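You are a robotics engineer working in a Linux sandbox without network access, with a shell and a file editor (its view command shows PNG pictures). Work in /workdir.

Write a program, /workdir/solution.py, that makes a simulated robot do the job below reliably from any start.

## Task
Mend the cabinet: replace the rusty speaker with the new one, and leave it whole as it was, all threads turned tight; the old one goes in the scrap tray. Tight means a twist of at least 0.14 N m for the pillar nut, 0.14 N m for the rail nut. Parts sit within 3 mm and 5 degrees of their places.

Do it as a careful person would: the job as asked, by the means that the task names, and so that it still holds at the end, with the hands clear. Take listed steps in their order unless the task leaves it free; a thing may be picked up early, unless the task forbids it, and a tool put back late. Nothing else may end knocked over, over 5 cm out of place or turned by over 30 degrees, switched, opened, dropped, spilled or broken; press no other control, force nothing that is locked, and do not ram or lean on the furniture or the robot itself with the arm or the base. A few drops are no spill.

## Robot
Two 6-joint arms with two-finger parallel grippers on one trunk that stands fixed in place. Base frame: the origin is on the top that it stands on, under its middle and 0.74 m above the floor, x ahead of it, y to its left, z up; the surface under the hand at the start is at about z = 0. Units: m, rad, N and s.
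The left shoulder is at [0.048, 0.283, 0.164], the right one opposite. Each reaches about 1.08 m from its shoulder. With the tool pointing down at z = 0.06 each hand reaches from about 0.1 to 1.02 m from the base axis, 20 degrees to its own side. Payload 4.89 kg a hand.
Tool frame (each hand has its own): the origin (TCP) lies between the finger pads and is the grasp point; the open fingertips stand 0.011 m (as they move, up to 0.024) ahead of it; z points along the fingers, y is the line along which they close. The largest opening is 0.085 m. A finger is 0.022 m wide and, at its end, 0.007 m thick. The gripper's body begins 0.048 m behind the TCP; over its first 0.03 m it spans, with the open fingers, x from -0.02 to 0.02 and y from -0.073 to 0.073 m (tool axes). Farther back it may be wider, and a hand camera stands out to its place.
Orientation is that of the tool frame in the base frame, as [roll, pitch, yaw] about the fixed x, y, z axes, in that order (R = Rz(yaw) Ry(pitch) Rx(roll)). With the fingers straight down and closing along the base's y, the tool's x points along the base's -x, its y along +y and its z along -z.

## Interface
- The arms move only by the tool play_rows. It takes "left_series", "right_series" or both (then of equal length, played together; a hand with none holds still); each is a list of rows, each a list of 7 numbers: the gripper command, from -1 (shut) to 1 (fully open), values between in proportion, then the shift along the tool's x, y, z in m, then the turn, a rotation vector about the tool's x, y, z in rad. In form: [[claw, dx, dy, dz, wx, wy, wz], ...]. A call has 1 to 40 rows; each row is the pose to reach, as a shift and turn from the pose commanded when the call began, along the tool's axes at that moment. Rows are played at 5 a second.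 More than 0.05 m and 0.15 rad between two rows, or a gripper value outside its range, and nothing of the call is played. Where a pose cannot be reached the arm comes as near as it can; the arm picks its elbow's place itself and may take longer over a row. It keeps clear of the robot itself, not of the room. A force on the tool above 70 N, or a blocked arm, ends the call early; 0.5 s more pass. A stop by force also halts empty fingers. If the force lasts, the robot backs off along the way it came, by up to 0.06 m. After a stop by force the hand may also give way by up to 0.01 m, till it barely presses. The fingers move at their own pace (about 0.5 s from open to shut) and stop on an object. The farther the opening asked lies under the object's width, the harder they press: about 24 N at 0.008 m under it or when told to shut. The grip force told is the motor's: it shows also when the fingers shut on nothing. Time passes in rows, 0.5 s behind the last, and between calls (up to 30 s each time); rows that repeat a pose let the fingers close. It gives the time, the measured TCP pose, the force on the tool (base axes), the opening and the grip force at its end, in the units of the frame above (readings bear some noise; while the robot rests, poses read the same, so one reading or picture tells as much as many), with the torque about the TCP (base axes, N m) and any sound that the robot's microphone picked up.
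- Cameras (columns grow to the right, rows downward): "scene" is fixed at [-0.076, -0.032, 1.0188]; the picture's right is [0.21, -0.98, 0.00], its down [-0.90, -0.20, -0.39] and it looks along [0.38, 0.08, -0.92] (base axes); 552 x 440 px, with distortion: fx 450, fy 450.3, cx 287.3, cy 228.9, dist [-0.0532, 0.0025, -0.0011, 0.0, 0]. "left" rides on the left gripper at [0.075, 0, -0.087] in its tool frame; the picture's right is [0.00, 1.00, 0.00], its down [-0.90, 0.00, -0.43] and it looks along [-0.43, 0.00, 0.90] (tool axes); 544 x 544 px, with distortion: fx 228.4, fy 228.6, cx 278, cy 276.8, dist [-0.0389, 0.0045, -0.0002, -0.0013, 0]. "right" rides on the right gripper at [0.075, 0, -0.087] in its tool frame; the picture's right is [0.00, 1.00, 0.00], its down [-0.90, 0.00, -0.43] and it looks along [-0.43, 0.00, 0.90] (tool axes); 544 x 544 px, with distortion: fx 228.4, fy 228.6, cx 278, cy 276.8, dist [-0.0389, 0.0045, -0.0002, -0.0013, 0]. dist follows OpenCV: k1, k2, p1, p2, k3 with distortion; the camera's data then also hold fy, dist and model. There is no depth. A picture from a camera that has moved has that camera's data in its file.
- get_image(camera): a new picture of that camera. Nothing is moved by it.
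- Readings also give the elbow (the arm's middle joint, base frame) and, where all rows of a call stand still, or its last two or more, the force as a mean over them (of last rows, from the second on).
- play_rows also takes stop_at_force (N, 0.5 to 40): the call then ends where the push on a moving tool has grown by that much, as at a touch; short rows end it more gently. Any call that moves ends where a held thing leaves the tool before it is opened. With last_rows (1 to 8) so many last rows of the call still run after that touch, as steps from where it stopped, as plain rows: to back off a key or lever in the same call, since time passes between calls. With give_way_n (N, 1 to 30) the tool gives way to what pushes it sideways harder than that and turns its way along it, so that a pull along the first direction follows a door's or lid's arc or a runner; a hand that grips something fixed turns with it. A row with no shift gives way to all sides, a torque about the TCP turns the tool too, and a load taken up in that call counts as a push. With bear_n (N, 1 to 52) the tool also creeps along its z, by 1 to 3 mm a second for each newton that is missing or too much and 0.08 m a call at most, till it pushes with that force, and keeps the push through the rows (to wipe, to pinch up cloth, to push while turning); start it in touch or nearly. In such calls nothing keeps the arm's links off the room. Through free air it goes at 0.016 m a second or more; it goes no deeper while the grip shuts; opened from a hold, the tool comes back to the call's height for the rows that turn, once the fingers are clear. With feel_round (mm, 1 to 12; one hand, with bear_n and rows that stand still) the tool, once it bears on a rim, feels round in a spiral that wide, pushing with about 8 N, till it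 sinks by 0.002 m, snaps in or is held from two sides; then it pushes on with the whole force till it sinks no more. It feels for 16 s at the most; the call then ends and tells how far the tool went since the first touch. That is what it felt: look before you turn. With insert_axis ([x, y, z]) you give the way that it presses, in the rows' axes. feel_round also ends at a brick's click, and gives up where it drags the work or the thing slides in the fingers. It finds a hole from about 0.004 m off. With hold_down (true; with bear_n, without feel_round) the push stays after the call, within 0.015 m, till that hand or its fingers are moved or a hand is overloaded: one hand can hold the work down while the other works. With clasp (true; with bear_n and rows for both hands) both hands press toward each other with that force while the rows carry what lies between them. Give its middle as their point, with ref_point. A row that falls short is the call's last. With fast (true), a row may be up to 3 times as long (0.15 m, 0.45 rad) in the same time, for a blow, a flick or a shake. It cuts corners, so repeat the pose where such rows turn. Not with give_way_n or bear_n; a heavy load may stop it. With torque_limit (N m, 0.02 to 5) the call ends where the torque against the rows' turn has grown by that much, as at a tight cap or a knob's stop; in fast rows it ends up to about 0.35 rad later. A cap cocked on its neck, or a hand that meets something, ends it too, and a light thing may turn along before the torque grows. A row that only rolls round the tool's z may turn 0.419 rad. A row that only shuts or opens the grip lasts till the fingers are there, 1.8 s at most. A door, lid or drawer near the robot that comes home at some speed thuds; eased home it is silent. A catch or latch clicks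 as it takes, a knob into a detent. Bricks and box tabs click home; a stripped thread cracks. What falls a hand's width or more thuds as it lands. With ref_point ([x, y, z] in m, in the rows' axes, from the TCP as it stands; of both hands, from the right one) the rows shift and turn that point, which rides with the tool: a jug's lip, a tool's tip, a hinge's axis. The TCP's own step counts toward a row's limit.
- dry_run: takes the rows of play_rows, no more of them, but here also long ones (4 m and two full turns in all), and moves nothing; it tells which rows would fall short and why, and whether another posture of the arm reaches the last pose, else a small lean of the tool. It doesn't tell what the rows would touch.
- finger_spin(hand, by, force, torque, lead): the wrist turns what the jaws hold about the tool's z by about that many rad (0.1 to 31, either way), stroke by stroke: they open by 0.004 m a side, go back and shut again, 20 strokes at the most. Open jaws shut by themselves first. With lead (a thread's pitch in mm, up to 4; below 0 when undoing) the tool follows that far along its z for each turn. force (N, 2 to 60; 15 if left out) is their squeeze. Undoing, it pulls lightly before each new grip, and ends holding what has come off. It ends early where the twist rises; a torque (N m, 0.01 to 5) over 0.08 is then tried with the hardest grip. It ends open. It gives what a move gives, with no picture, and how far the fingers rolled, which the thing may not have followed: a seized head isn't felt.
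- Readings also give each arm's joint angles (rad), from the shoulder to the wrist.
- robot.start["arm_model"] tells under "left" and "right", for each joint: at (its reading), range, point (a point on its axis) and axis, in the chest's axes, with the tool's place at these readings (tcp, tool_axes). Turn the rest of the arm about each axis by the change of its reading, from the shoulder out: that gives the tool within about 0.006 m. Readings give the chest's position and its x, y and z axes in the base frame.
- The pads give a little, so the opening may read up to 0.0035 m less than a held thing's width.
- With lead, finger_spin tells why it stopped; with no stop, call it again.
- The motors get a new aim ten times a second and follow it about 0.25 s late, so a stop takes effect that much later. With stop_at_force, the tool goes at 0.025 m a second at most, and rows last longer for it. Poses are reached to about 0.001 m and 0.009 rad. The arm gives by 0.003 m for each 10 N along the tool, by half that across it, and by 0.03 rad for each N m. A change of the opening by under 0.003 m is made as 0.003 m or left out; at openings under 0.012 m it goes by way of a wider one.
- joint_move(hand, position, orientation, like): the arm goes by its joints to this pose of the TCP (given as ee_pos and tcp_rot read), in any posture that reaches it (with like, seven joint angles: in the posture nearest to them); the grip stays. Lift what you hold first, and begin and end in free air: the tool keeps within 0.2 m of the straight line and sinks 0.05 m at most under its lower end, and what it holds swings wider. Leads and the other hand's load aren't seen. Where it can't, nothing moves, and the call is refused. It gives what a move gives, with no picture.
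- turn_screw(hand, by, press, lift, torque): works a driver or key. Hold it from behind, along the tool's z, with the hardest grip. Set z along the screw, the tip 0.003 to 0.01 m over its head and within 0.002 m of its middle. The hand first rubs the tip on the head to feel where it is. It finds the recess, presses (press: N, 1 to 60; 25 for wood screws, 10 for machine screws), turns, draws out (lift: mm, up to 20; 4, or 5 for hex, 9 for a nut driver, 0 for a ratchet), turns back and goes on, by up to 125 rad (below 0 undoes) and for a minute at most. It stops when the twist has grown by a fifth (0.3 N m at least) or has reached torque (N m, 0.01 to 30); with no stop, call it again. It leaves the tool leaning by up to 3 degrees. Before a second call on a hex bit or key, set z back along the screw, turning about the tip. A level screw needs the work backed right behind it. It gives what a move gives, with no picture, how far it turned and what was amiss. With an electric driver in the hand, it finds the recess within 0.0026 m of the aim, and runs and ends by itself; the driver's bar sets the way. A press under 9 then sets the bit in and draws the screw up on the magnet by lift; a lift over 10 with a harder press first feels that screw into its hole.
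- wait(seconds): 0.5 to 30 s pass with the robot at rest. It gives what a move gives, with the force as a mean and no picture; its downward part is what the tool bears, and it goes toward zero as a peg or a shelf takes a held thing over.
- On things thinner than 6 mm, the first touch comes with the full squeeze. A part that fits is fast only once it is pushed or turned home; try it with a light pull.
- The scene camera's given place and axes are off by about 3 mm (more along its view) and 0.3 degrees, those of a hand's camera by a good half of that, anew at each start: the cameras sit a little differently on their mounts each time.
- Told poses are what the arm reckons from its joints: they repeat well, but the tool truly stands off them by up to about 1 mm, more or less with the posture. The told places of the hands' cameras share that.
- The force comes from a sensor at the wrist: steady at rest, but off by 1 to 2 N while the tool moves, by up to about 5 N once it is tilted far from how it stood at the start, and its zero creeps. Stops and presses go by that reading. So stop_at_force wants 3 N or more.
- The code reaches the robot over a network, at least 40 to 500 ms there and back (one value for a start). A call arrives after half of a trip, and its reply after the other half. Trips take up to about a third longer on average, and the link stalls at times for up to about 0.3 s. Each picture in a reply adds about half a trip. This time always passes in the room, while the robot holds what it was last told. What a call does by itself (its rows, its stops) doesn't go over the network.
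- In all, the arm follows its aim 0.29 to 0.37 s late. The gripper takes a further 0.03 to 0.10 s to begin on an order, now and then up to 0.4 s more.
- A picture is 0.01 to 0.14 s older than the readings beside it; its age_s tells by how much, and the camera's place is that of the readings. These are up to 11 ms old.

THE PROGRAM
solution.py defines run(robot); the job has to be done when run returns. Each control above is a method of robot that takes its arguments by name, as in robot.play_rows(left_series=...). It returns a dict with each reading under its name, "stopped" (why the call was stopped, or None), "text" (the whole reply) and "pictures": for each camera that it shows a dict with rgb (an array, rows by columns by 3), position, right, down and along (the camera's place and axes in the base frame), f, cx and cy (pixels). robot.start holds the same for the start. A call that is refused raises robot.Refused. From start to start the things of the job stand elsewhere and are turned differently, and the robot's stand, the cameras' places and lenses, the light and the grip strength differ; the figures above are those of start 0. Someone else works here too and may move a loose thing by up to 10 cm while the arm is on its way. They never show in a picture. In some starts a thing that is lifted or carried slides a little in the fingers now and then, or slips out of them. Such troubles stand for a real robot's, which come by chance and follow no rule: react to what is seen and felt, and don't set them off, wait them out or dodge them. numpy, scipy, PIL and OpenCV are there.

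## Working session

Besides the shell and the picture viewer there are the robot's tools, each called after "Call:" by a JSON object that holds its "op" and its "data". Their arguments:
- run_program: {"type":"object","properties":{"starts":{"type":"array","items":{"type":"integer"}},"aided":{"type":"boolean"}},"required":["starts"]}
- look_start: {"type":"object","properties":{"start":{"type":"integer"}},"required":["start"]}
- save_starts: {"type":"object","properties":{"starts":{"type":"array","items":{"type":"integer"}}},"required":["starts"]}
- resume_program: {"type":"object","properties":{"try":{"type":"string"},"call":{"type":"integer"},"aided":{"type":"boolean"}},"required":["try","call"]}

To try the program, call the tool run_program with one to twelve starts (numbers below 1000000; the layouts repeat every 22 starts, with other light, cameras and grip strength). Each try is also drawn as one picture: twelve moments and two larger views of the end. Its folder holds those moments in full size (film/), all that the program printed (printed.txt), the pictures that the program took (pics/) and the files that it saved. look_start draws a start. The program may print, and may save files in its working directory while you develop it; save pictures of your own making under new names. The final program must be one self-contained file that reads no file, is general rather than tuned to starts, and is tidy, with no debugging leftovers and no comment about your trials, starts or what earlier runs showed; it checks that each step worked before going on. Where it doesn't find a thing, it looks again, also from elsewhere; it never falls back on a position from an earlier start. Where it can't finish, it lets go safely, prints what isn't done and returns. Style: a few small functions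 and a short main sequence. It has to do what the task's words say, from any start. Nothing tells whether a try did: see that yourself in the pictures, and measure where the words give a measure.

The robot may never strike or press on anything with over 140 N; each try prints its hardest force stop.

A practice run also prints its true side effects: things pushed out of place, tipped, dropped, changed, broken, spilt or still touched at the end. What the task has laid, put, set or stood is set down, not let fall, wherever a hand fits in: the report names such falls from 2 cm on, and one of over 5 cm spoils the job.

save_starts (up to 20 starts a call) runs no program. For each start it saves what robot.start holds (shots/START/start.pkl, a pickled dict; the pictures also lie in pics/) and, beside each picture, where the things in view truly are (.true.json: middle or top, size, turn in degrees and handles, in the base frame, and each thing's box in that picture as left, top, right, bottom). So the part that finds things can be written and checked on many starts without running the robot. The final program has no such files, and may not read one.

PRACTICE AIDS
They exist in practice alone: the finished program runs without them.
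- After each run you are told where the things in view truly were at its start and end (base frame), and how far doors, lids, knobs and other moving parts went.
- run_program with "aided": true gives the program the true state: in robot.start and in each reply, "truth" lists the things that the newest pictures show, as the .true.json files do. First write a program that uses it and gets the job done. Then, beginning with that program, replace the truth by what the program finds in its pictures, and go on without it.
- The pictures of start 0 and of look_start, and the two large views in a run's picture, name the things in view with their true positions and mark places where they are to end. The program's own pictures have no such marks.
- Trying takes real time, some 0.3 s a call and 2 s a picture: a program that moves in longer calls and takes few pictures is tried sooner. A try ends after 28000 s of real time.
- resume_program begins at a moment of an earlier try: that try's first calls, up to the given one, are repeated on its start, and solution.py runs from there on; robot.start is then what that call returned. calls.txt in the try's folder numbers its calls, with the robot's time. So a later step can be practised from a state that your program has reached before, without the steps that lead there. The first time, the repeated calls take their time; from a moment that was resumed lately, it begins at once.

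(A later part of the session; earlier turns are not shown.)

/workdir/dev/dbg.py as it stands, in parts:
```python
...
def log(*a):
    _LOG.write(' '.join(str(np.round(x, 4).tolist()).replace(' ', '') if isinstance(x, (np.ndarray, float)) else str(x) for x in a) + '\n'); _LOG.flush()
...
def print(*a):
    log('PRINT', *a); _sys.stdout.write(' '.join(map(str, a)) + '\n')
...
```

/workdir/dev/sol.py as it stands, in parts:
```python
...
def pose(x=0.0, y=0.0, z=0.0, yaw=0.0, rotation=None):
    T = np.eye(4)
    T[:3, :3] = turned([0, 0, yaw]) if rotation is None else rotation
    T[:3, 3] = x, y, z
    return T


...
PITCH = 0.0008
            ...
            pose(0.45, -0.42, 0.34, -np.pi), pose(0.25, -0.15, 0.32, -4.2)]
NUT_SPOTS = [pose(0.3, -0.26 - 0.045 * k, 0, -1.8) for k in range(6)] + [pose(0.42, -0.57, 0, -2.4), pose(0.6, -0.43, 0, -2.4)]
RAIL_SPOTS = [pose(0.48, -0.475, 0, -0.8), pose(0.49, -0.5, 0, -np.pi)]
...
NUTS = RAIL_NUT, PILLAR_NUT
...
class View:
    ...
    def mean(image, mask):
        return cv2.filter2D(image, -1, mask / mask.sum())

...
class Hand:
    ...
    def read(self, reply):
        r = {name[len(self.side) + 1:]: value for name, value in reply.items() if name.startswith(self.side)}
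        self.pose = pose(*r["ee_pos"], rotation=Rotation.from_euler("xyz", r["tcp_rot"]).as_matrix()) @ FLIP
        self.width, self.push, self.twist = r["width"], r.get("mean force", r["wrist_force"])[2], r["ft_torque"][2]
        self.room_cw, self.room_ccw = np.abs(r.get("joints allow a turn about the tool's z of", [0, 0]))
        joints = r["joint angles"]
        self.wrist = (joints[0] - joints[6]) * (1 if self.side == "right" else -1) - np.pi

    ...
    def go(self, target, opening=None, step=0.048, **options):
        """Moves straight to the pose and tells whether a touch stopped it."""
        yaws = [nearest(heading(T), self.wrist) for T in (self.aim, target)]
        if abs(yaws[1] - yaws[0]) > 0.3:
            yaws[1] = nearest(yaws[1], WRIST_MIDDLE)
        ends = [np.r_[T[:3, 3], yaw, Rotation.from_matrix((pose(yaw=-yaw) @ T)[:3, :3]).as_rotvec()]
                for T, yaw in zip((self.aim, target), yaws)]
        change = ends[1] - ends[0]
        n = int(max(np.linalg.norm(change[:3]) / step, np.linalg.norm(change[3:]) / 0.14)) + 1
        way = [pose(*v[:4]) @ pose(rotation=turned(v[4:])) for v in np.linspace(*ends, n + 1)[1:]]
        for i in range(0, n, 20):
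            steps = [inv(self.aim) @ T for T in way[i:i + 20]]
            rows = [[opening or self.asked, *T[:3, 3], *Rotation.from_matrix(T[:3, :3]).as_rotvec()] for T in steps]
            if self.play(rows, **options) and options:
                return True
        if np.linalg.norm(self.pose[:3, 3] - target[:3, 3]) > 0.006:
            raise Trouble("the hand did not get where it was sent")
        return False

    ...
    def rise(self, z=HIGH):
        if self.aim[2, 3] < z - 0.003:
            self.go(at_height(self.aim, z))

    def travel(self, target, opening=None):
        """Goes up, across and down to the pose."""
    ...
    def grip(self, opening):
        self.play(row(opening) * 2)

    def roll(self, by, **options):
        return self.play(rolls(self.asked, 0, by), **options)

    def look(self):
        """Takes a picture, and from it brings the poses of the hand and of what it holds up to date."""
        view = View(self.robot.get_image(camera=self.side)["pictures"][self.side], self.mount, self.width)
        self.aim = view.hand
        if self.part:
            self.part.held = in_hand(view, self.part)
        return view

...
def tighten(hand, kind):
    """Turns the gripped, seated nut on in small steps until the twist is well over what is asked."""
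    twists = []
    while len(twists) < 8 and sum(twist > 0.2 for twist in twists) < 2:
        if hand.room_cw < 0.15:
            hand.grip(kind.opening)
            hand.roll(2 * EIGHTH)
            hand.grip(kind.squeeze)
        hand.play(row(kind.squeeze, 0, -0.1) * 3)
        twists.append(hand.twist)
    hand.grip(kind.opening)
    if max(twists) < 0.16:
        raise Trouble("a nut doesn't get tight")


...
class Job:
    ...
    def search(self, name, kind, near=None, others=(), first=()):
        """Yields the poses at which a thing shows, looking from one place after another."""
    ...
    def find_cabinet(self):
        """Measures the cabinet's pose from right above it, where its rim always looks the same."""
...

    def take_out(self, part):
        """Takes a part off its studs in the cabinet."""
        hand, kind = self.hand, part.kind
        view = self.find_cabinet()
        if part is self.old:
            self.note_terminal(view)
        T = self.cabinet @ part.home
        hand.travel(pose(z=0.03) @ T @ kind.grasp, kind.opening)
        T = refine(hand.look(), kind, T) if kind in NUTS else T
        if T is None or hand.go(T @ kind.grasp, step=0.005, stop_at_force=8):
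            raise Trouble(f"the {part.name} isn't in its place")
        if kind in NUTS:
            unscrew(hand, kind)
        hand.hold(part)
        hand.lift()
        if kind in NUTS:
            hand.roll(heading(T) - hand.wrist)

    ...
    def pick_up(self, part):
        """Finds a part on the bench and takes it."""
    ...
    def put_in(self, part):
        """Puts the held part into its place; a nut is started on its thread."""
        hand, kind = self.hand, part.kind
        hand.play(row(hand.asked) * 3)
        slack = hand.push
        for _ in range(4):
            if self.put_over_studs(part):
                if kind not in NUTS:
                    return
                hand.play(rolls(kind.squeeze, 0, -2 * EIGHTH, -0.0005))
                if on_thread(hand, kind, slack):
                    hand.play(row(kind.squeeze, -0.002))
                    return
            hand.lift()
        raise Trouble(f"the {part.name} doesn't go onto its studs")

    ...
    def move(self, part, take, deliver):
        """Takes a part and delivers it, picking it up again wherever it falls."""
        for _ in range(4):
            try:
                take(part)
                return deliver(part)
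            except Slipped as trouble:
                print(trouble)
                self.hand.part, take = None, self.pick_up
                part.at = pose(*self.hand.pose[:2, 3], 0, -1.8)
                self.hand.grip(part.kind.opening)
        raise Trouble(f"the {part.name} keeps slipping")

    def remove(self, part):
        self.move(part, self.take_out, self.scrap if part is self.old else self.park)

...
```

View /workdir/start0/pics/000_scene.png

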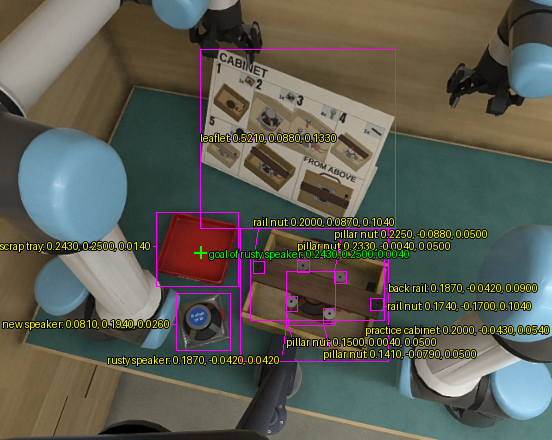

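```bash
cd /workdir && python3 - <<'E'
s=open('dev/sol.py').read()
def rep(a,b):
    global s
    assert s.count(a)==1,(s.count(a),a)
    s=s.replace(a,b)
rep("NUT_SPOTS = [pose(0.3, -0.26 - 0.045 * k, 0, -1.8) for k in range(6)]","NUT_SPOTS = [pose(0.3 + 0.007 * k, -0.26 - 0.045 * k, 0, -1.8) for k in range(6)]")
rep("target[:3, 3]) > 0.006:","target[:3, 3]) > 0.02:")
rep('''    twists = []
    while len(twists) < 8 and sum(twist > 0.2 for twist in twists) < 2:
''','''    twists, narrowest = [0.0, 0.0], hand.width
    while len(twists) < 18 and np.mean(twists[-3:]) < 0.24 and hand.width < narrowest + 0.0012:
''')
rep('''        twists.append(hand.twist)
    hand.grip(kind.opening)
    if max(twists) < 0.16:
''','''        twists.append(hand.twist)
        narrowest = min(narrowest, hand.width)
    hand.grip(kind.opening)
    if max(np.add(twists[1:], twists[:-1])) / 2 < 0.16:
''')
rep('''        slack = hand.push
        for _ in range(4):''','''        slack = hand.push
        for _ in range(7):''')
rep('''                self.hand.part, take = None, self.pick_up
                part.at = pose(*self.hand.pose[:2, 3], 0, -1.8)
                self.hand.grip(part.kind.opening)
''','''                self.hand.part, take = None, self.retrieve
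                self.hand.grip(part.kind.opening)
''')
rep('''    def remove(self, part):''','''    def retrieve(self, part):
        hand = self.hand
        part.at = pose(*hand.pose[:2, 3], 0, -1.8)
        for by in (1.2, -2.4, 1.2):
            hand.rise()
            hand.roll(by)
            hand.look()
        if np.linalg.norm((self.cabinet @ part.home)[:2, 3] - part.at[:2, 3]) < 0.05:
            self.take_out(part, 6 * PITCH * (part.kind in NUTS))
        else:
            self.pick_up(part)

    def remove(self, part):''')
rep('''    def take_out(self, part):''','''    def take_out(self, part, raised=0.0):''')
rep('''        T = self.cabinet @ part.home
        hand.travel(pose(z=0.03) @ T @ kind.grasp, kind.opening)''','''        T = pose(z=raised) @ self.cabinet @ part.home
        hand.travel(pose(z=0.03) @ T @ kind.grasp, kind.opening)''')
open('dev/sol.py','w').write(s)
E
cat dev/sol.py dev/dbg.py > solution.py; python3 -c "import solution" ; rm -f log.txt
```

```text
(no output)
```

Call:
{"op": "run_program", "data": {"starts": [30,40,41,42,43,44,45,46], "aided": true}}

```text
start 30: the program ran to its end; ended at 1246 s after 578 calls; force stops 0; side effects: none; picture: runs/010_start30/film.png
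truly, at the start (base frame, m): practice cabinet middle [0.192, -0.064, 0.054], turned -87.0 degrees; new speaker middle [0.06, 0.161, 0.026], turned -79.0 degrees; back rail middle [0.18, -0.065, 0.09], turned -87.0 degrees; pillar nut middle [0.136, -0.025, 0.05], turned -87.0 degrees; pillar nut middle [0.22, -0.021, 0.05], turned -87.0 degrees; pillar nut middle [0.14, -0.108, 0.05], turned -87.0 degrees; pillar nut middle [0.224, -0.105, 0.05], turned -87.0 degrees; rail nut middle [0.174, 0.064, 0.104], turned -87.0 degrees; rail nut middle [0.186, -0.193, 0.104], turned -87.0 degrees; rusty speaker middle [0.18, -0.065, 0.042], turned -87.0 degrees; scrap tray top [0.243, 0.25, 0.004], turned -90.0 degrees; leaflet middle [0.461, -0.054, 0.133], turned -89.0 degrees
truly, at the end (base frame, m): practice cabinet middle [0.19, -0.064, 0.054], turned -88.0 degrees; new speaker middle [0.178, -0.064, 0.042], turned -88.0 degrees; back rail middle [0.178, -0.064, 0.09], turned -88.0 degrees; pillar nut middle [0.134, -0.024, 0.05], turned -69.0 degrees; pillar nut middle [0.218, -0.021, 0.05], turned -72.0 degrees; pillar nut middle [0.137, -0.108, 0.05], turned -71.0 degrees; pillar nut middle [0.221, -0.105, 0.05], turned -60.0 degrees; rail nut middle [0.173, 0.065, 0.104], turned -73.0 degrees; rail nut middle [0.183, -0.193, 0.104], turned -50.0 degrees; rusty speaker middle [0.243, 0.25, 0.03], turned -90.0 degrees; scrap tray top [0.243, 0.25, 0.004], turned -90.0 degrees; scrap tray middle [0.243, 0.25, 0.014], turned -90.0 degrees; leaflet middle [0.461, -0.054, 0.133], turned -89.0 degrees
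The speaker is replaced and all nuts are tight.

start 40: the program ran to its end; ended at 1386 s after 590 calls; force stops 0; side effects: none; picture: runs/010_start40/film.png
truly, at the start (base frame, m): practice cabinet middle [0.204, -0.012, 0.054], turned -92.0 degrees; new speaker middle [0.072, 0.261, 0.026], turned -92.0 degrees; back rail middle [0.191, -0.012, 0.09], turned -92.0 degrees; pillar nut middle [0.151, 0.032, 0.05], turned -92.0 degrees; pillar nut middle [0.235, 0.029, 0.05], turned -92.0 degrees; pillar nut middle [0.148, -0.052, 0.05], turned -92.0 degrees; pillar nut middle [0.231, -0.055, 0.05], turned -92.0 degrees; rail nut middle [0.196, 0.117, 0.104], turned -92.0 degrees; rail nut middle [0.186, -0.14, 0.104], turned -92.0 degrees; rusty speaker middle [0.191, -0.012, 0.042], turned -92.0 degrees; scrap tray top [0.243, 0.25, 0.004], turned -90.0 degrees; leaflet middle [0.539, -0.083, 0.133], turned -87.0 degrees
truly, at the end (base frame, m): practice cabinet middle [0.202, -0.014, 0.054], turned -92.0 degrees; new speaker middle [0.189, -0.013, 0.042], turned -92.0 degrees; back rail middle [0.189, -0.014, 0.09], turned -92.0 degrees; pillar nut middle [0.149, 0.03, 0.05], turned -71.0 degrees; pillar nut middle [0.233, 0.027, 0.05], turned -76.0 degrees; pillar nut middle [0.146, -0.054, 0.05], turned -95.0 degrees; pillar nut middle [0.23, -0.057, 0.05], turned 140.0 degrees; rail nut middle [0.195, 0.115, 0.104], turned -104.0 degrees; rail nut middle [0.184, -0.142, 0.104], turned -79.0 degrees; rusty speaker middle [0.243, 0.25, 0.03], turned -90.0 degrees; scrap tray middle [0.243, 0.25, 0.014], turned -90.0 degrees; leaflet middle [0.539, -0.083, 0.133], turned -87.0 degrees
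the pillar nut slipped out of the fingers
The speaker is replaced and all nuts are tight.

start 41: the program ran to its end; ended at 1242 s after 584 calls; force stops 0; side effects: none; picture: runs/010_start41/film.png
truly, at the start (base frame, m): practice cabinet middle [0.225, -0.015, 0.054], turned -91.0 degrees; new speaker middle [0.029, 0.23, 0.026], turned -86.0 degrees; back rail middle [0.212, -0.015, 0.09], turned -91.0 degrees; pillar nut middle [0.171, 0.027, 0.05], turned -91.0 degrees; pillar nut middle [0.255, 0.026, 0.05], turned -91.0 degrees; pillar nut middle [0.169, -0.057, 0.05], turned -91.0 degrees; pillar nut middle [0.253, -0.058, 0.05], turned -91.0 degrees; rail nut middle [0.214, 0.114, 0.104], turned -91.0 degrees; rail nut middle [0.21, -0.144, 0.104], turned -91.0 degrees; rusty speaker middle [0.212, -0.015, 0.042], turned -91.0 degrees; scrap tray top [0.243, 0.25, 0.004], turned -90.0 degrees; leaflet middle [0.5, -0.026, 0.133], turned -79.0 degrees; scrap tray middle [0.243, 0.25, 0.014], turned -90.0 degrees
truly, at the end (base frame, m): practice cabinet middle [0.222, -0.017, 0.054], turned -91.0 degrees; new speaker middle [0.21, -0.016, 0.042], turned -91.0 degrees; back rail middle [0.209, -0.016, 0.09], turned -91.0 degrees; pillar nut middle [0.168, 0.026, 0.05], turned -77.0 degrees; pillar nut middle [0.252, 0.025, 0.05], turned -74.0 degrees; pillar nut middle [0.167, -0.058, 0.05], turned -72.0 degrees; pillar nut middle [0.251, -0.059, 0.05], turned -71.0 degrees; rail nut middle [0.212, 0.113, 0.104], turned -103.0 degrees; rail nut middle [0.208, -0.145, 0.104], turned -67.0 degrees; rusty speaker middle [0.243, 0.252, 0.03], turned -91.0 degrees; scrap tray middle [0.243, 0.25, 0.014], turned -90.0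 degrees; leaflet middle [0.5, -0.026, 0.133], turned -79.0 degrees
The speaker is replaced and all nuts are tight.

start 42: the program ran to its end; ended at 1406 s after 573 calls; force stops 0; side effects: none; picture: runs/010_start42/film.png
truly, at the start (base frame, m): practice cabinet middle [0.218, -0.036, 0.054], turned -81.0 degrees; new speaker middle [0.061, 0.23, 0.026], turned -56.0 degrees; back rail middle [0.205, -0.038, 0.09], turned -81.0 degrees; pillar nut middle [0.157, -0.003, 0.05], turned -81.0 degrees; pillar nut middle [0.24, 0.01, 0.05], turned -81.0 degrees; pillar nut middle [0.17, -0.086, 0.05], turned -81.0 degrees; pillar nut middle [0.253, -0.073, 0.05], turned -81.0 degrees; rail nut middle [0.185, 0.09, 0.104], turned -81.0 degrees; rail nut middle [0.225, -0.165, 0.104], turned -81.0 degrees; rusty speaker middle [0.205, -0.038, 0.042], turned -81.0 degrees; scrap tray top [0.243, 0.25, 0.004], turned -90.0 degrees; leaflet middle [0.524, -0.114, 0.133], turned -96.0 degrees
truly, at the end (base frame, m): practice cabinet middle [0.216, -0.036, 0.054], turned -81.0 degrees; new speaker middle [0.204, -0.038, 0.042], turned -81.0 degrees; back rail middle [0.204, -0.038, 0.09], turned -81.0 degrees; pillar nut middle [0.156, -0.003, 0.05], turned -108.0 degrees; pillar nut middle [0.239, 0.01, 0.05], turned -73.0 degrees; pillar nut middle [0.168, -0.086, 0.05], turned -41.0 degrees; pillar nut middle [0.251, -0.073, 0.05], turned -95.0 degrees; rail nut middle [0.184, 0.089, 0.104], turned -86.0 degrees; rail nut middle [0.223, -0.166, 0.104], turned -66.0 degrees; rusty speaker middle [0.242, 0.251, 0.03], turned -90.0 degrees; scrap tray top [0.243, 0.25, 0.004], turned -90.0 degrees; scrap tray middle [0.243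, 0.25, 0.014], turned -90.0 degrees; leaflet middle [0.524, -0.114, 0.133], turned -96.0 degrees
The speaker is replaced and all nuts are tight.

start 43: the program ran to its end; ended at 1312 s after 564 calls; force stops 0; side effects: none; picture: runs/010_start43/film.png
truly, at the start (base frame, m): practice cabinet middle [0.228, -0.035, 0.054], turned -109.0 degrees; new speaker middle [0.063, 0.245, 0.026], turned -102.0 degrees; back rail middle [0.216, -0.031, 0.09], turned -109.0 degrees; pillar nut middle [0.191, 0.023, 0.05], turned -109.0 degrees; pillar nut middle [0.27, -0.005, 0.05], turned -109.0 degrees; pillar nut middle [0.163, -0.057, 0.05], turned -109.0 degrees; pillar nut middle [0.242, -0.084, 0.05], turned -109.0 degrees; rail nut middle [0.259, 0.091, 0.104], turned -109.0 degrees; rail nut middle [0.174, -0.153, 0.104], turned -109.0 degrees; rusty speaker middle [0.216, -0.031, 0.042], turned -109.0 degrees; scrap tray top [0.243, 0.25, 0.004], turned -90.0 degrees; leaflet middle [0.526, -0.079, 0.133], turned -96.0 degrees; scrap tray middle [0.243, 0.25, 0.014], turned -90.0 degrees
truly, at the end (base frame, m): practice cabinet middle [0.227, -0.036, 0.054], turned -109.0 degrees; new speaker middle [0.215, -0.032, 0.042], turned -110.0 degrees; back rail middle [0.216, -0.032, 0.09], turned -109.0 degrees; pillar nut middle [0.189, 0.022, 0.05], turned -112.0 degrees; pillar nut middle [0.268, -0.006, 0.05], turned -94.0 degrees; pillar nut middle [0.161, -0.057, 0.05], turned -113.0 degrees; pillar nut middle [0.241, -0.085, 0.05], turned -90.0 degrees; rail nut middle [0.258, 0.09, 0.104], turned -127.0 degrees; rail nut middle [0.172, -0.153, 0.104], turned -97.0 degrees; rusty speaker middle [0.243, 0.25, 0.03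], turned -90.0 degrees; scrap tray middle [0.243, 0.25, 0.014], turned -90.0 degrees; leaflet middle [0.526, -0.079, 0.133], turned -96.0 degrees
The speaker is replaced and all nuts are tight.

start 44: the program ran to its end; ended at 1328 s after 561 calls; force stops 0; side effects: none; picture: runs/010_start44/film.png
truly, at the start (base frame, m): practice cabinet middle [0.2, -0.043, 0.054], turned -96.0 degrees; new speaker middle [0.081, 0.194, 0.026], turned -62.0 degrees; back rail middle [0.187, -0.042, 0.09], turned -96.0 degrees; pillar nut middle [0.15, 0.004, 0.05], turned -96.0 degrees; pillar nut middle [0.233, -0.004, 0.05], turned -96.0 degrees; pillar nut middle [0.141, -0.079, 0.05], turned -96.0 degrees; pillar nut middle [0.225, -0.088, 0.05], turned -96.0 degrees; rail nut middle [0.2, 0.087, 0.104], turned -96.0 degrees; rail nut middle [0.174, -0.17, 0.104], turned -96.0 degrees; rusty speaker middle [0.187, -0.042, 0.042], turned -96.0 degrees; scrap tray top [0.243, 0.25, 0.004], turned -90.0 degrees; leaflet middle [0.521, 0.088, 0.133], turned -104.0 degrees; scrap tray middle [0.243, 0.25, 0.014], turned -90.0 degrees
truly, at the end (base frame, m): practice cabinet middle [0.199, -0.045, 0.054], turned -96.0 degrees; new speaker middle [0.186, -0.043, 0.042], turned -96.0 degrees; back rail middle [0.186, -0.043, 0.09], turned -96.0 degrees; pillar nut middle [0.149, 0.003, 0.05], turned -75.0 degrees; pillar nut middle [0.233, -0.006, 0.05], turned -75.0 degrees; pillar nut middle [0.14, -0.081, 0.05], turned -74.0 degrees; pillar nut middle [0.224, -0.09, 0.05], turned -75.0 degrees; rail nut middle [0.2, 0.085, 0.104], turned -95.0 degrees; rail nut middle [0.172, -0.172, 0.104], turned -69.0 degrees; rusty speaker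 middle [0.243, 0.25, 0.03], turned -90.0 degrees; scrap tray top [0.243, 0.25, 0.004], turned -90.0 degrees; scrap tray middle [0.243, 0.25, 0.014], turned -90.0 degrees; leaflet middle [0.521, 0.088, 0.133], turned -104.0 degrees
The speaker is replaced and all nuts are tight.

start 45: the program ran to its end; ended at 1424 s after 569 calls; force stops 0; side effects: none; picture: runs/010_start45/film.png
truly, at the start (base frame, m): practice cabinet middle [0.217, -0.028, 0.054], turned -92.0 degrees; new speaker middle [0.045, 0.22, 0.026], turned -102.0 degrees; back rail middle [0.204, -0.028, 0.09], turned -92.0 degrees; pillar nut middle [0.164, 0.016, 0.05], turned -92.0 degrees; pillar nut middle [0.248, 0.012, 0.05], turned -92.0 degrees; pillar nut middle [0.161, -0.068, 0.05], turned -92.0 degrees; pillar nut middle [0.245, -0.072, 0.05], turned -92.0 degrees; rail nut middle [0.21, 0.101, 0.104], turned -92.0 degrees; rail nut middle [0.199, -0.157, 0.104], turned -92.0 degrees; rusty speaker middle [0.204, -0.028, 0.042], turned -92.0 degrees; scrap tray top [0.243, 0.25, 0.004], turned -90.0 degrees; leaflet middle [0.517, -0.096, 0.133], turned -89.0 degrees; scrap tray middle [0.243, 0.25, 0.014], turned -90.0 degrees
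truly, at the end (base frame, m): practice cabinet middle [0.216, -0.03, 0.054], turned -93.0 degrees; new speaker middle [0.203, -0.029, 0.042], turned -93.0 degrees; back rail middle [0.203, -0.029, 0.09], turned -93.0 degrees; pillar nut middle [0.163, 0.015, 0.05], turned -73.0 degrees; pillar nut middle [0.247, 0.011, 0.05], turned -74.0 degrees; pillar nut middle [0.159, -0.069, 0.05], turned -96.0 degrees; pillar nut middle [0.243, -0.073, 0.05], turned -49.0 degrees; rail nut middle [0.209, 0.1, 0.104], turned -90.0 degrees; rail nut middle [0.197, -0.158, 0.104], turned -83.0 degrees; rusty speaker middle [0.243, 0.252, 0.03], turned -92.0 degrees; scrap tray middle [0.243, 0.25, 0.014], turned -90.0 degrees; leaflet middle [0.517, -0.096, 0.133], turned -89.0 degrees
The speaker is replaced and all nuts are tight.

start 46: the program ran to its end; ended at 1372 s after 570 calls; force stops 0; side effects: none; picture: runs/010_start46/film.png
truly, at the start (base frame, m): practice cabinet middle [0.198, -0.034, 0.054], turned -88.0 degrees; new speaker middle [0.05, 0.221, 0.026], turned -101.0 degrees; back rail middle [0.185, -0.034, 0.09], turned -88.0 degrees; pillar nut middle [0.142, 0.006, 0.05], turned -88.0 degrees; pillar nut middle [0.226, 0.009, 0.05], turned -88.0 degrees; pillar nut middle [0.145, -0.078, 0.05], turned -88.0 degrees; pillar nut middle [0.229, -0.075, 0.05], turned -88.0 degrees; rail nut middle [0.18, 0.095, 0.104], turned -88.0 degrees; rail nut middle [0.191, -0.163, 0.104], turned -88.0 degrees; rusty speaker middle [0.185, -0.034, 0.042], turned -88.0 degrees; scrap tray top [0.243, 0.25, 0.004], turned -90.0 degrees; leaflet middle [0.519, 0.016, 0.133], turned -76.0 degrees; scrap tray middle [0.243, 0.25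, 0.014], turned -90.0 degrees
truly, at the end (base frame, m): practice cabinet middle [0.197, -0.035, 0.054], turned -88.0 degrees; new speaker middle [0.185, -0.035, 0.042], turned -88.0 degrees; back rail middle [0.185, -0.036, 0.09], turned -88.0 degrees; pillar nut middle [0.141, 0.005, 0.05], turned -88.0 degrees; pillar nut middle [0.225, 0.008, 0.05], turned -70.0 degrees; pillar nut middle [0.144, -0.079, 0.05], turned -81.0 degrees; pillar nut middle [0.228, -0.076, 0.05], turned -46.0 degrees; rail nut middle [0.18, 0.093, 0.104], turned -98.0 degrees; rail nut middle [0.189, -0.165, 0.104], turned -52.0 degrees; rusty speaker middle [0.244, 0.25, 0.03], turned -90.0 degrees; scrap tray top [0.243, 0.25, 0.004], turned -90.0 degrees; scrap tray middle [0.243, 0.25, 0.014], turned -90.0 degrees; leaflet middle [0.519, 0.016, 0.133], turned -76.0 degrees
the fingers missed the rail nut
The speaker is replaced and all nuts are tight.
```

```bash
cd /workdir; grep -n -B14 -A24 "PRINT the pillar" runs/010_start40/log.txt | cut -c1-220; echo; echo; grep -n -B16 -A26 "PRINT the fing" runs/010_start46/log.txt | cut -c1-220
```

```text
130-86 move.take_out.look LOOK 
131-    = bore [230.5, -55.17, 81.0]
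132-87 take_out.go.play t233 [231.0,-54.3,92.2] q-1.61 F [-0.1,0.0,0.2] T [-0.01,-0.02,0.0] w32.0 g0 {'stop_at_force': 8}  
133-88 take_out.unscrew.play t234 [231.0,-54.3,92.2] q-1.61 F [0.0,-0.1,0.2] T [-0.03,-0.03,0.01] w32.0 g0   
134-89 take_out.unscrew.play t242 [231.4,-55.0,93.3] q0.62 F [2.6,-2.0,-4.9] T [0.12,0.0,-0.03] w24.1 g41   
135-90 take_out.unscrew.play t251 [231.8,-55.2,94.2] q0.57 F [2.0,-1.8,-4.8] T [0.09,-0.1,-0.03] w22.0 g37   
136-91 take_out.unscrew.play t259 [231.8,-55.1,94.8] q0.52 F [1.7,-0.2,-5.4] T [-0.11,-0.11,0.01] w24.1 g40   
137-92 take_out.unscrew.play t268 [231.9,-54.7,95.6] q0.65 F [5.2,0.8,-5.8] T [0.11,-0.02,-0.03] w22.0 g36   
138-93 take_out.unscrew.play t277 [231.9,-54.7,96.4] q0.59 F [2.2,-0.5,-5.2] T [-0.04,-0.11,-0.02] w24.1 g41   
139-94 take_out.unscrew.play t285 [231.9,-54.8,97.4] q0.54 F [2.8,-1.0,-5.0] T [0.04,0.01,-0.02] w22.0 g37   
140-95 take_out.unscrew.play t294 [231.3,-55.1,100.2] q0.66 F [-0.3,-1.0,-0.7] T [-0.01,0.06,-0.01] w24.1 g40   
141-96 hold.grip.play t295 [231.3,-55.1,100.3] q0.66 F [-0.2,-0.7,-0.6] T [-0.02,0.0,0.0] w24.1 g41   
142-97 lift.go.play t297 [231.4,-54.9,125.1] q0.66 F [-0.1,-0.4,-0.7] T [0.07,-0.01,-0.01] w24.1 g40 {'stop_at_force': 15}  
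143-98 take_out.roll.play t299 [231.4,-54.9,124.7] q-1.60 F [0.0,0.0,-0.1] T [-0.01,-0.01,0.0] w13.3 g0  STOP6: the held thing left the tool; the command 
144:PRINT the pillar nut slipped out of the fingers
145-99 move.grip.play t301 [231.4,-54.9,124.7] q-1.60 F [0.2,0.1,-0.1] T [0.02,0.03,0.0] w32.4 g0   
146-100 rise.go.play t302 [231.3,-55.0,200.5] q-1.60 F [0.2,-0.4,0.0] T [0.06,0.02,0.0] w32.4 g0   
147-101 retrieve.roll.play t304 [231.3,-54.9,200.4] q-0.40 F [0.2,0.3,-0.3] T [-0.04,0.04,-0.01] w32.4 g0   
148-102 move.retrieve.look LOOK pillar n [231,-55,55] y-20 t0
149-103 retrieve.roll.play t306 [231.4,-54.9,200.3] q-2.80 F [0.3,-0.6,-0.2] T [0.08,0.03,0.01] w32.4 g0   
150-104 move.retrieve.look LOOK 
151-105 retrieve.roll.play t308 [231.3,-54.9,200.3] q-1.60 F [-0.1,0.1,0.0] T [-0.03,-0.02,-0.01] w32.4 g0   
152-106 move.retrieve.look LOOK 
153-107 travel.go.play t310 [190.3,-12.0,199.9] q-1.61 F [0.6,-0.2,-0.2] T [0.03,0.07,0.01] w32.4 g0   
154-108 take_out.find_cabinet.look LOOK 
155-    = fit (189.8 -12.8 0.0 | -0.00 -0.00 -92.17) 0.92
156-109 travel.go.play t311 [231.3,-55.4,200.0] q-1.61 F [-0.1,0.1,-0.5] T [-0.01,-0.03,0.0] w32.4 g0   
157-110 travel.go.play t313 [231.4,-55.1,127.8] q-1.61 F [0.1,-0.2,0.2] T [0.02,0.01,0.01] w32.4 g0   
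158-111 retrieve.take_out.look LOOK 
159-    = bore [230.68, -55.41, 85.8]
160-112 take_out.go.play t315 [231.2,-55.6,97.3] q-1.60 F [-0.2,-0.4,0.3] T [0.05,-0.04,0.0] w32.4 g0 {'stop_at_force': 8}  
161-113 take_out.unscrew.play t317 [231.2,-55.6,97.4] q-1.60 F [0.1,-0.3,0.2] T [0.04,0.01,0.0] w32.4 g0   
162-114 take_out.unscrew.play t324 [231.0,-55.5,99.8] q0.62 F [0.3,-0.2,-2.1] T [0.03,0.03,-0.02] w23.0 g37   
163-115 take_out.unscrew.play t333 [230.9,-55.6,101.0] q0.57 F [0.0,-0.2,-0.4] T [-0.01,0.01,0.0] w24.1 g41   
164-116 hold.grip.play t334 [230.9,-55.6,101.0] q0.57 F [0.0,-0.1,-0.3] T [0.01,0.01,0.0] w24.1 g41   
165-117 lift.go.play t336 [230.6,-55.6,126.5] q0.57 F [0.2,-0.2,-0.5] T [0.03,0.03,0.0] w24.1 g41 {'stop_at_force': 15}  
166-118 take_out.roll.play t338 [230.5,-55.6,125.7] q-1.60 F [0.0,0.1,-0.3] T [-0.01,-0.01,0.0] w24.1 g41   
167-119 rise.go.play t340 [230.3,-55.7,199.5] q-1.61 F [0.2,0.0,-0.6] T [-0.01,0.03,-0.01] w24.1 g41   
168-120 travel.go.play t342 [314.4,-349.5,197.9] q-1.79 F [0.0,0.0,-0.4] T [-0.01,0.01,0.01] w24.1 g41   


702-502 rise.go.play t1236 [188.1,-163.8,154.7] q-4.09 F [1.9,-1.1,0.2] T [0.16,0.3,-0.02] w31.6 g0   
703-503 fasten.roll.play t1238 [187.9,-163.8,154.6] q-1.53 F [1.8,-1.1,0.1] T [0.14,0.27,-0.01] w31.6 g0   
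704-504 rise.go.play t1239 [187.4,-164.1,199.6] q-1.53 F [1.6,-1.0,-0.4] T [0.14,0.25,-0.01] w31.6 g0   
705-505 travel.go.play t1241 [307.6,-304.7,239.7] q-1.79 F [1.3,-1.5,0.6] T [0.18,0.2,0.01] w31.6 g0   
706-506 pick_up.search.look LOOK back rai [184,-36,90] y-88 t0; pillar n [228,-76,50] y-45 t0; rail nut [189,-165,104] y-51 t0
707-    = bore [307.77, -304.7, 17.0]
708-    = find (307.8 -304.7 0.0 | 0.00 0.00 -103.13)
709-507 travel.go.play t1243 [308.3,-304.4,200.3] q-1.80 F [1.9,-1.3,0.5] T [0.19,0.27,0.0] w31.6 g0   
710-508 travel.go.play t1244 [308.0,-304.4,110.2] q-1.80 F [1.4,-0.7,0.7] T [0.11,0.21,0.02] w31.6 g0   
711-509 move.pick_up.look LOOK 
712-    = bore [307.43, -304.02, 17.0]
713-    = find (307.4 -304.0 0.0 | 0.00 0.00 -103.13)
714-510 pick_up.go.play t1246 [307.4,-303.3,49.3] q-1.79 F [1.1,-0.9,0.4] T [0.12,0.17,0.02] w31.6 g0   
715-511 pick_up.go.play t1248 [307.5,-303.3,28.8] q-1.79 F [1.7,-0.9,0.5] T [0.11,0.28,-0.01] w31.6 g0 {'stop_at_force': 8}  
716-512 hold.grip.play t1249 [307.5,-303.3,28.8] q-1.79 F [1.8,-0.9,0.7] T [0.1,0.31,0.0] w12.5 g0   
717-513 hold.grip.play t1250 [307.5,-303.3,28.8] q-1.79 F [1.9,-0.8,0.7] T [0.11,0.27,0.0] w31.6 g0   
718:PRINT the fingers missed the rail nut
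719-514 move.grip.play t1252 [307.5,-303.3,28.8] q-1.79 F [1.9,-0.8,0.8] T [0.13,0.29,0.0] w31.6 g0   
720-515 rise.go.play t1253 [308.4,-303.3,199.6] q-1.79 F [1.3,-1.2,-0.1] T [0.16,0.22,0.0] w31.6 g0   
721-516 retrieve.roll.play t1255 [308.3,-303.2,199.6] q-0.60 F [2.1,-1.3,0.6] T [0.2,0.34,-0.02] w31.6 g0   
722-517 move.retrieve.look LOOK rail nut [347,-375,9] y-46 t0
723-518 retrieve.roll.play t1257 [308.3,-303.4,199.5] q-3.00 F [1.5,-0.9,-0.2] T [0.12,0.22,0.02] w31.6 g0   
724-519 move.retrieve.look LOOK 
725-520 retrieve.roll.play t1259 [308.2,-303.6,200.0] q-1.79 F [1.7,-1.5,0.0] T [0.2,0.27,0.0] w31.6 g0   
726-521 move.retrieve.look LOOK 
727-522 travel.go.play t1261 [307.4,-303.4,239.9] q-1.80 F [1.8,-0.8,0.2] T [0.1,0.26,0.0] w31.6 g0   
728-523 pick_up.search.look LOOK 
729-    = bore [347.35, -375.24, 17.0]
730-    = find (347.3 -375.2 0.0 | 0.00 0.00 -103.13)
731-524 travel.go.play t1263 [347.3,-374.9,199.8] q-1.81 F [1.6,-1.5,0.8] T [0.21,0.25,-0.01] w31.6 g0   
732-525 travel.go.play t1264 [346.2,-375.0,110.3] q-1.80 F [1.6,-1.3,0.5] T [0.16,0.25,0.01] w31.6 g0   
733-526 retrieve.pick_up.look LOOK 
734-    = bore [347.2, -374.93, 17.0]
735-    = find (347.2 -374.9 0.0 | 0.00 0.00 -103.13)
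736-527 pick_up.go.play t1266 [347.9,-375.5,49.0] q-1.80 F [1.8,-1.1,0.3] T [0.15,0.27,0.0] w31.6 g0   
737-528 pick_up.go.play t1267 [347.7,-375.4,29.0] q-1.80 F [2.1,-1.5,0.2] T [0.19,0.3,0.01] w31.6 g0 {'stop_at_force': 8}  
738-529 hold.grip.play t1269 [347.7,-375.4,29.0] q-1.80 F [2.4,-1.4,0.2] T [0.19,0.33,0.0] w23.5 g29   
739-530 retrieve.pick_up.look LOOK rail nut [348,-375,9] y-46 t1
740-    = bore [347.22, -374.48, 17.0]
741-531 lift.go.play t1271 [347.4,-375.4,54.2] q-1.80 F [2.1,-1.0,0.4] T [0.13,0.31,0.0] w23.5 g30 {'stop_at_force': 15}  
742-532 move.put_in.play t1273 [347.4,-375.4,54.1] q-1.80 F [2.0,-1.0,0.2] T [0.08,0.33,0.0] w23.5 g30   
743-533 rise.go.play t1274 [347.5,-375.2,199.8] q-1.80 F [2.0,-1.1,-0.4] T [0.17,0.3,0.0] w23.5 g30   
744-534 travel.go.play t1277 [184.5,-35.4,200.3] q-1.54 F [2.4,-1.4,0.2] T [0.2,0.34,0.0] w22.9 g27   
```

```bash
cd /workdir && cat > dev/ana.py <<'E'
import sys,re,glob,collections
for d in sys.argv[1:]:
    L=open(d+'/log.txt').read().split('\n')
    print('==',d)
    tw=[];cur=[]
    for l in L:
        if 'tighten.play' in l:
            m=re.search(r'T \[[^,]*,[^,]*,([^\]]*)\] w(\S+) g(\S+)',l); cur.append(m.group(1)); g=m.group(3)
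        elif cur and 'tighten.grip' in l and 'w3' in l: tw.append(' '.join(cur)); cur=[]
    for t in tw: print('   twist',t)
    if tw: print('   grip',g)
    print('   feel',sum('feel_round' in l for l in L),'over_studs',sum('put_over_studs.find_cabinet.look' in l for l in L), 'lineup looks',sum('line_up.look' in l for l in L))
    z=[float(l.split()[4]) for l in L if '= in_hand' in l]
    odd=[v for v in z if min(abs(v-n) for n in (-23,-29,-57,-74))>2]
    print('   odd in_hand',odd)
    for l in L:
        if l.startswith('PRINT'): print('  ',l[:150])
E
python3 dev/ana.py runs/010_start*
```

```text
== runs/010_start30
   twist 0.13 0.12 0.24 0.28 0.23
   twist 0.05 0.08 0.11 0.13 0.11 0.26 0.31 0.34
   twist 0.05 0.06 0.11 0.13 0.18 0.26 0.2 0.31
   twist 0.03 0.07 0.14 0.12 0.22 0.15 0.2 0.42
   twist 0.14 0.23 0.17 0.26 0.38
   twist 0.12 0.05 0.01 0.07 0.11 0.17 0.23 0.23 0.33
   grip 29
   feel 0 over_studs 8 lineup looks 25
   odd in_hand [-31.9, -31.9, -31.9, -31.9, -31.9, -31.9]
   PRINT The speaker is replaced and all nuts are tight.
== runs/010_start40
   twist 0.36 0.36
   twist 0.13 0.22 0.28 0.36
   twist 0.03 -0.01 0.07 0.2 0.17 0.26 0.23 0.3
   twist 0.06 0.06 0.1 0.13 0.19 0.21 0.27 0.37
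   twist 0.11 0.19 0.15 0.2 0.1 0.09 -0.01 0.26 0.19 0.29
   twist 0.1 0.17 0.23 0.2 0.21 0.36
   grip 35
   feel 0 over_studs 8 lineup looks 23
   odd in_hand []
   PRINT the pillar nut slipped out of the fingers
   PRINT The speaker is replaced and all nuts are tight.
== runs/010_start41
   twist 0.05 -0.05 0.05 0.09 0.16 0.14 0.21 0.22 0.3
   twist 0.0 0.07 0.08 0.07 0.15 0.21 0.26 0.28
   twist 0.08 0.02 0.06 0.15 0.14 0.17 0.22 0.23 0.31
   twist -0.02 0.05 0.06 0.17 0.16 0.2 0.28 0.36
   twist 0.09 0.15 0.19 0.24 0.23 0.39
   twist 0.08 0.17 0.11 0.2 0.18 0.22 0.25 0.3
   grip 29
   feel 1 over_studs 8 lineup looks 25
   odd in_hand []
   PRINT The speaker is replaced and all nuts are tight.
== runs/010_start42
   twist 0.12 0.16 0.28 0.29
   twist 0.1 0.19 0.26 0.35
   twist 0.11 0.16 0.14 0.26 0.24 0.42
   twist -0.07 0.0 0.04 0.09 0.15 0.2 0.21 0.19 0.18 0.39
   twist 0.01 0.09 0.1 0.07 0.16 0.14 0.22 0.28 0.29
   twist 0.09 0.16 0.1 0.14 0.22 0.26 0.28
   grip 45
   feel 0 over_studs 8 lineup looks 24
   odd in_hand [-76.3, -70.9, -71.0, -71.0, -71.0, -71.0, -71.0]
   PRINT The speaker is replaced and all nuts are tight.
== runs/010_start43
   twist 0.04 0.08 0.1 0.13 0.15 0.22 0.26 0.27
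   twist 0.23 0.21 0.25 0.34
   twist 0.14 0.21 0.28 0.26
   twist -0.05 0.04 0.04 0.07 0.12 0.16 0.22 0.23 0.34
   twist -0.04 -0.05 0.03 -0.02 0.0 0.09 0.14 0.31 0.31
   twist 0.12 0.13 0.17 0.27 0.27 0.29
   grip 28
   feel 1 over_studs 8 lineup looks 19
   odd in_hand []
   PRINT The speaker is replaced and all nuts are tight.
== runs/010_start44
   twist 0.13 0.13 0.19 0.23 0.22 0.15
   twist 0.16 0.19 0.24 0.21 0.2
   twist 0.17 0.22 0.2 0.18 0.22
   twist 0.03 0.06 0.07 0.08 0.16 0.21 0.24 0.24 0.22 0.19
   twist 0.05 0.09 0.24 0.15 0.15 0.24 0.15
   twist 0.15 0.2 0.22 0.23 0.22 0.28
   grip 22
   feel 2 over_studs 8 lineup looks 18
   odd in_hand []
   PRINT The speaker is replaced and all nuts are tight.
== runs/010_start45
   twist 0.17 0.23 0.24 0.34
   twist 0.19 0.21 0.27 0.3
   twist 0.02 0.05 0.08 0.1 0.18 0.21 0.26 0.28
   twist 0.01 0.04 0.06 0.11 0.15 0.25 0.18 0.31
   twist 0.04 0.05 0.05 0.12 0.09 0.15 0.1 0.34 0.15 0.35
   twist 0.03 0.16 0.21 0.24 0.23 0.26
   grip 30
   feel 0 over_studs 8 lineup looks 22
   odd in_hand []
   PRINT The speaker is replaced and all nuts are tight.
== runs/010_start46
   twist 0.13 0.16 0.25 0.24 0.23
   twist 0.16 0.17 0.2 0.3 0.3
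   twist 0.12 0.17 0.21 0.27 0.16
   twist 0.2 0.26 0.24 0.28
   twist 0.11 0.15 0.29 0.26 0.31
   twist 0.17 0.18 0.17 0.26 0.28 0.27
   grip 24
   feel 1 over_studs 8 lineup looks 17
   odd in_hand [-76.3, -71.5, -63.4, -63.5, -63.5, -63.5]
   PRINT the fingers missed the rail nut
   PRINT The speaker is replaced and all nuts are tight.
```

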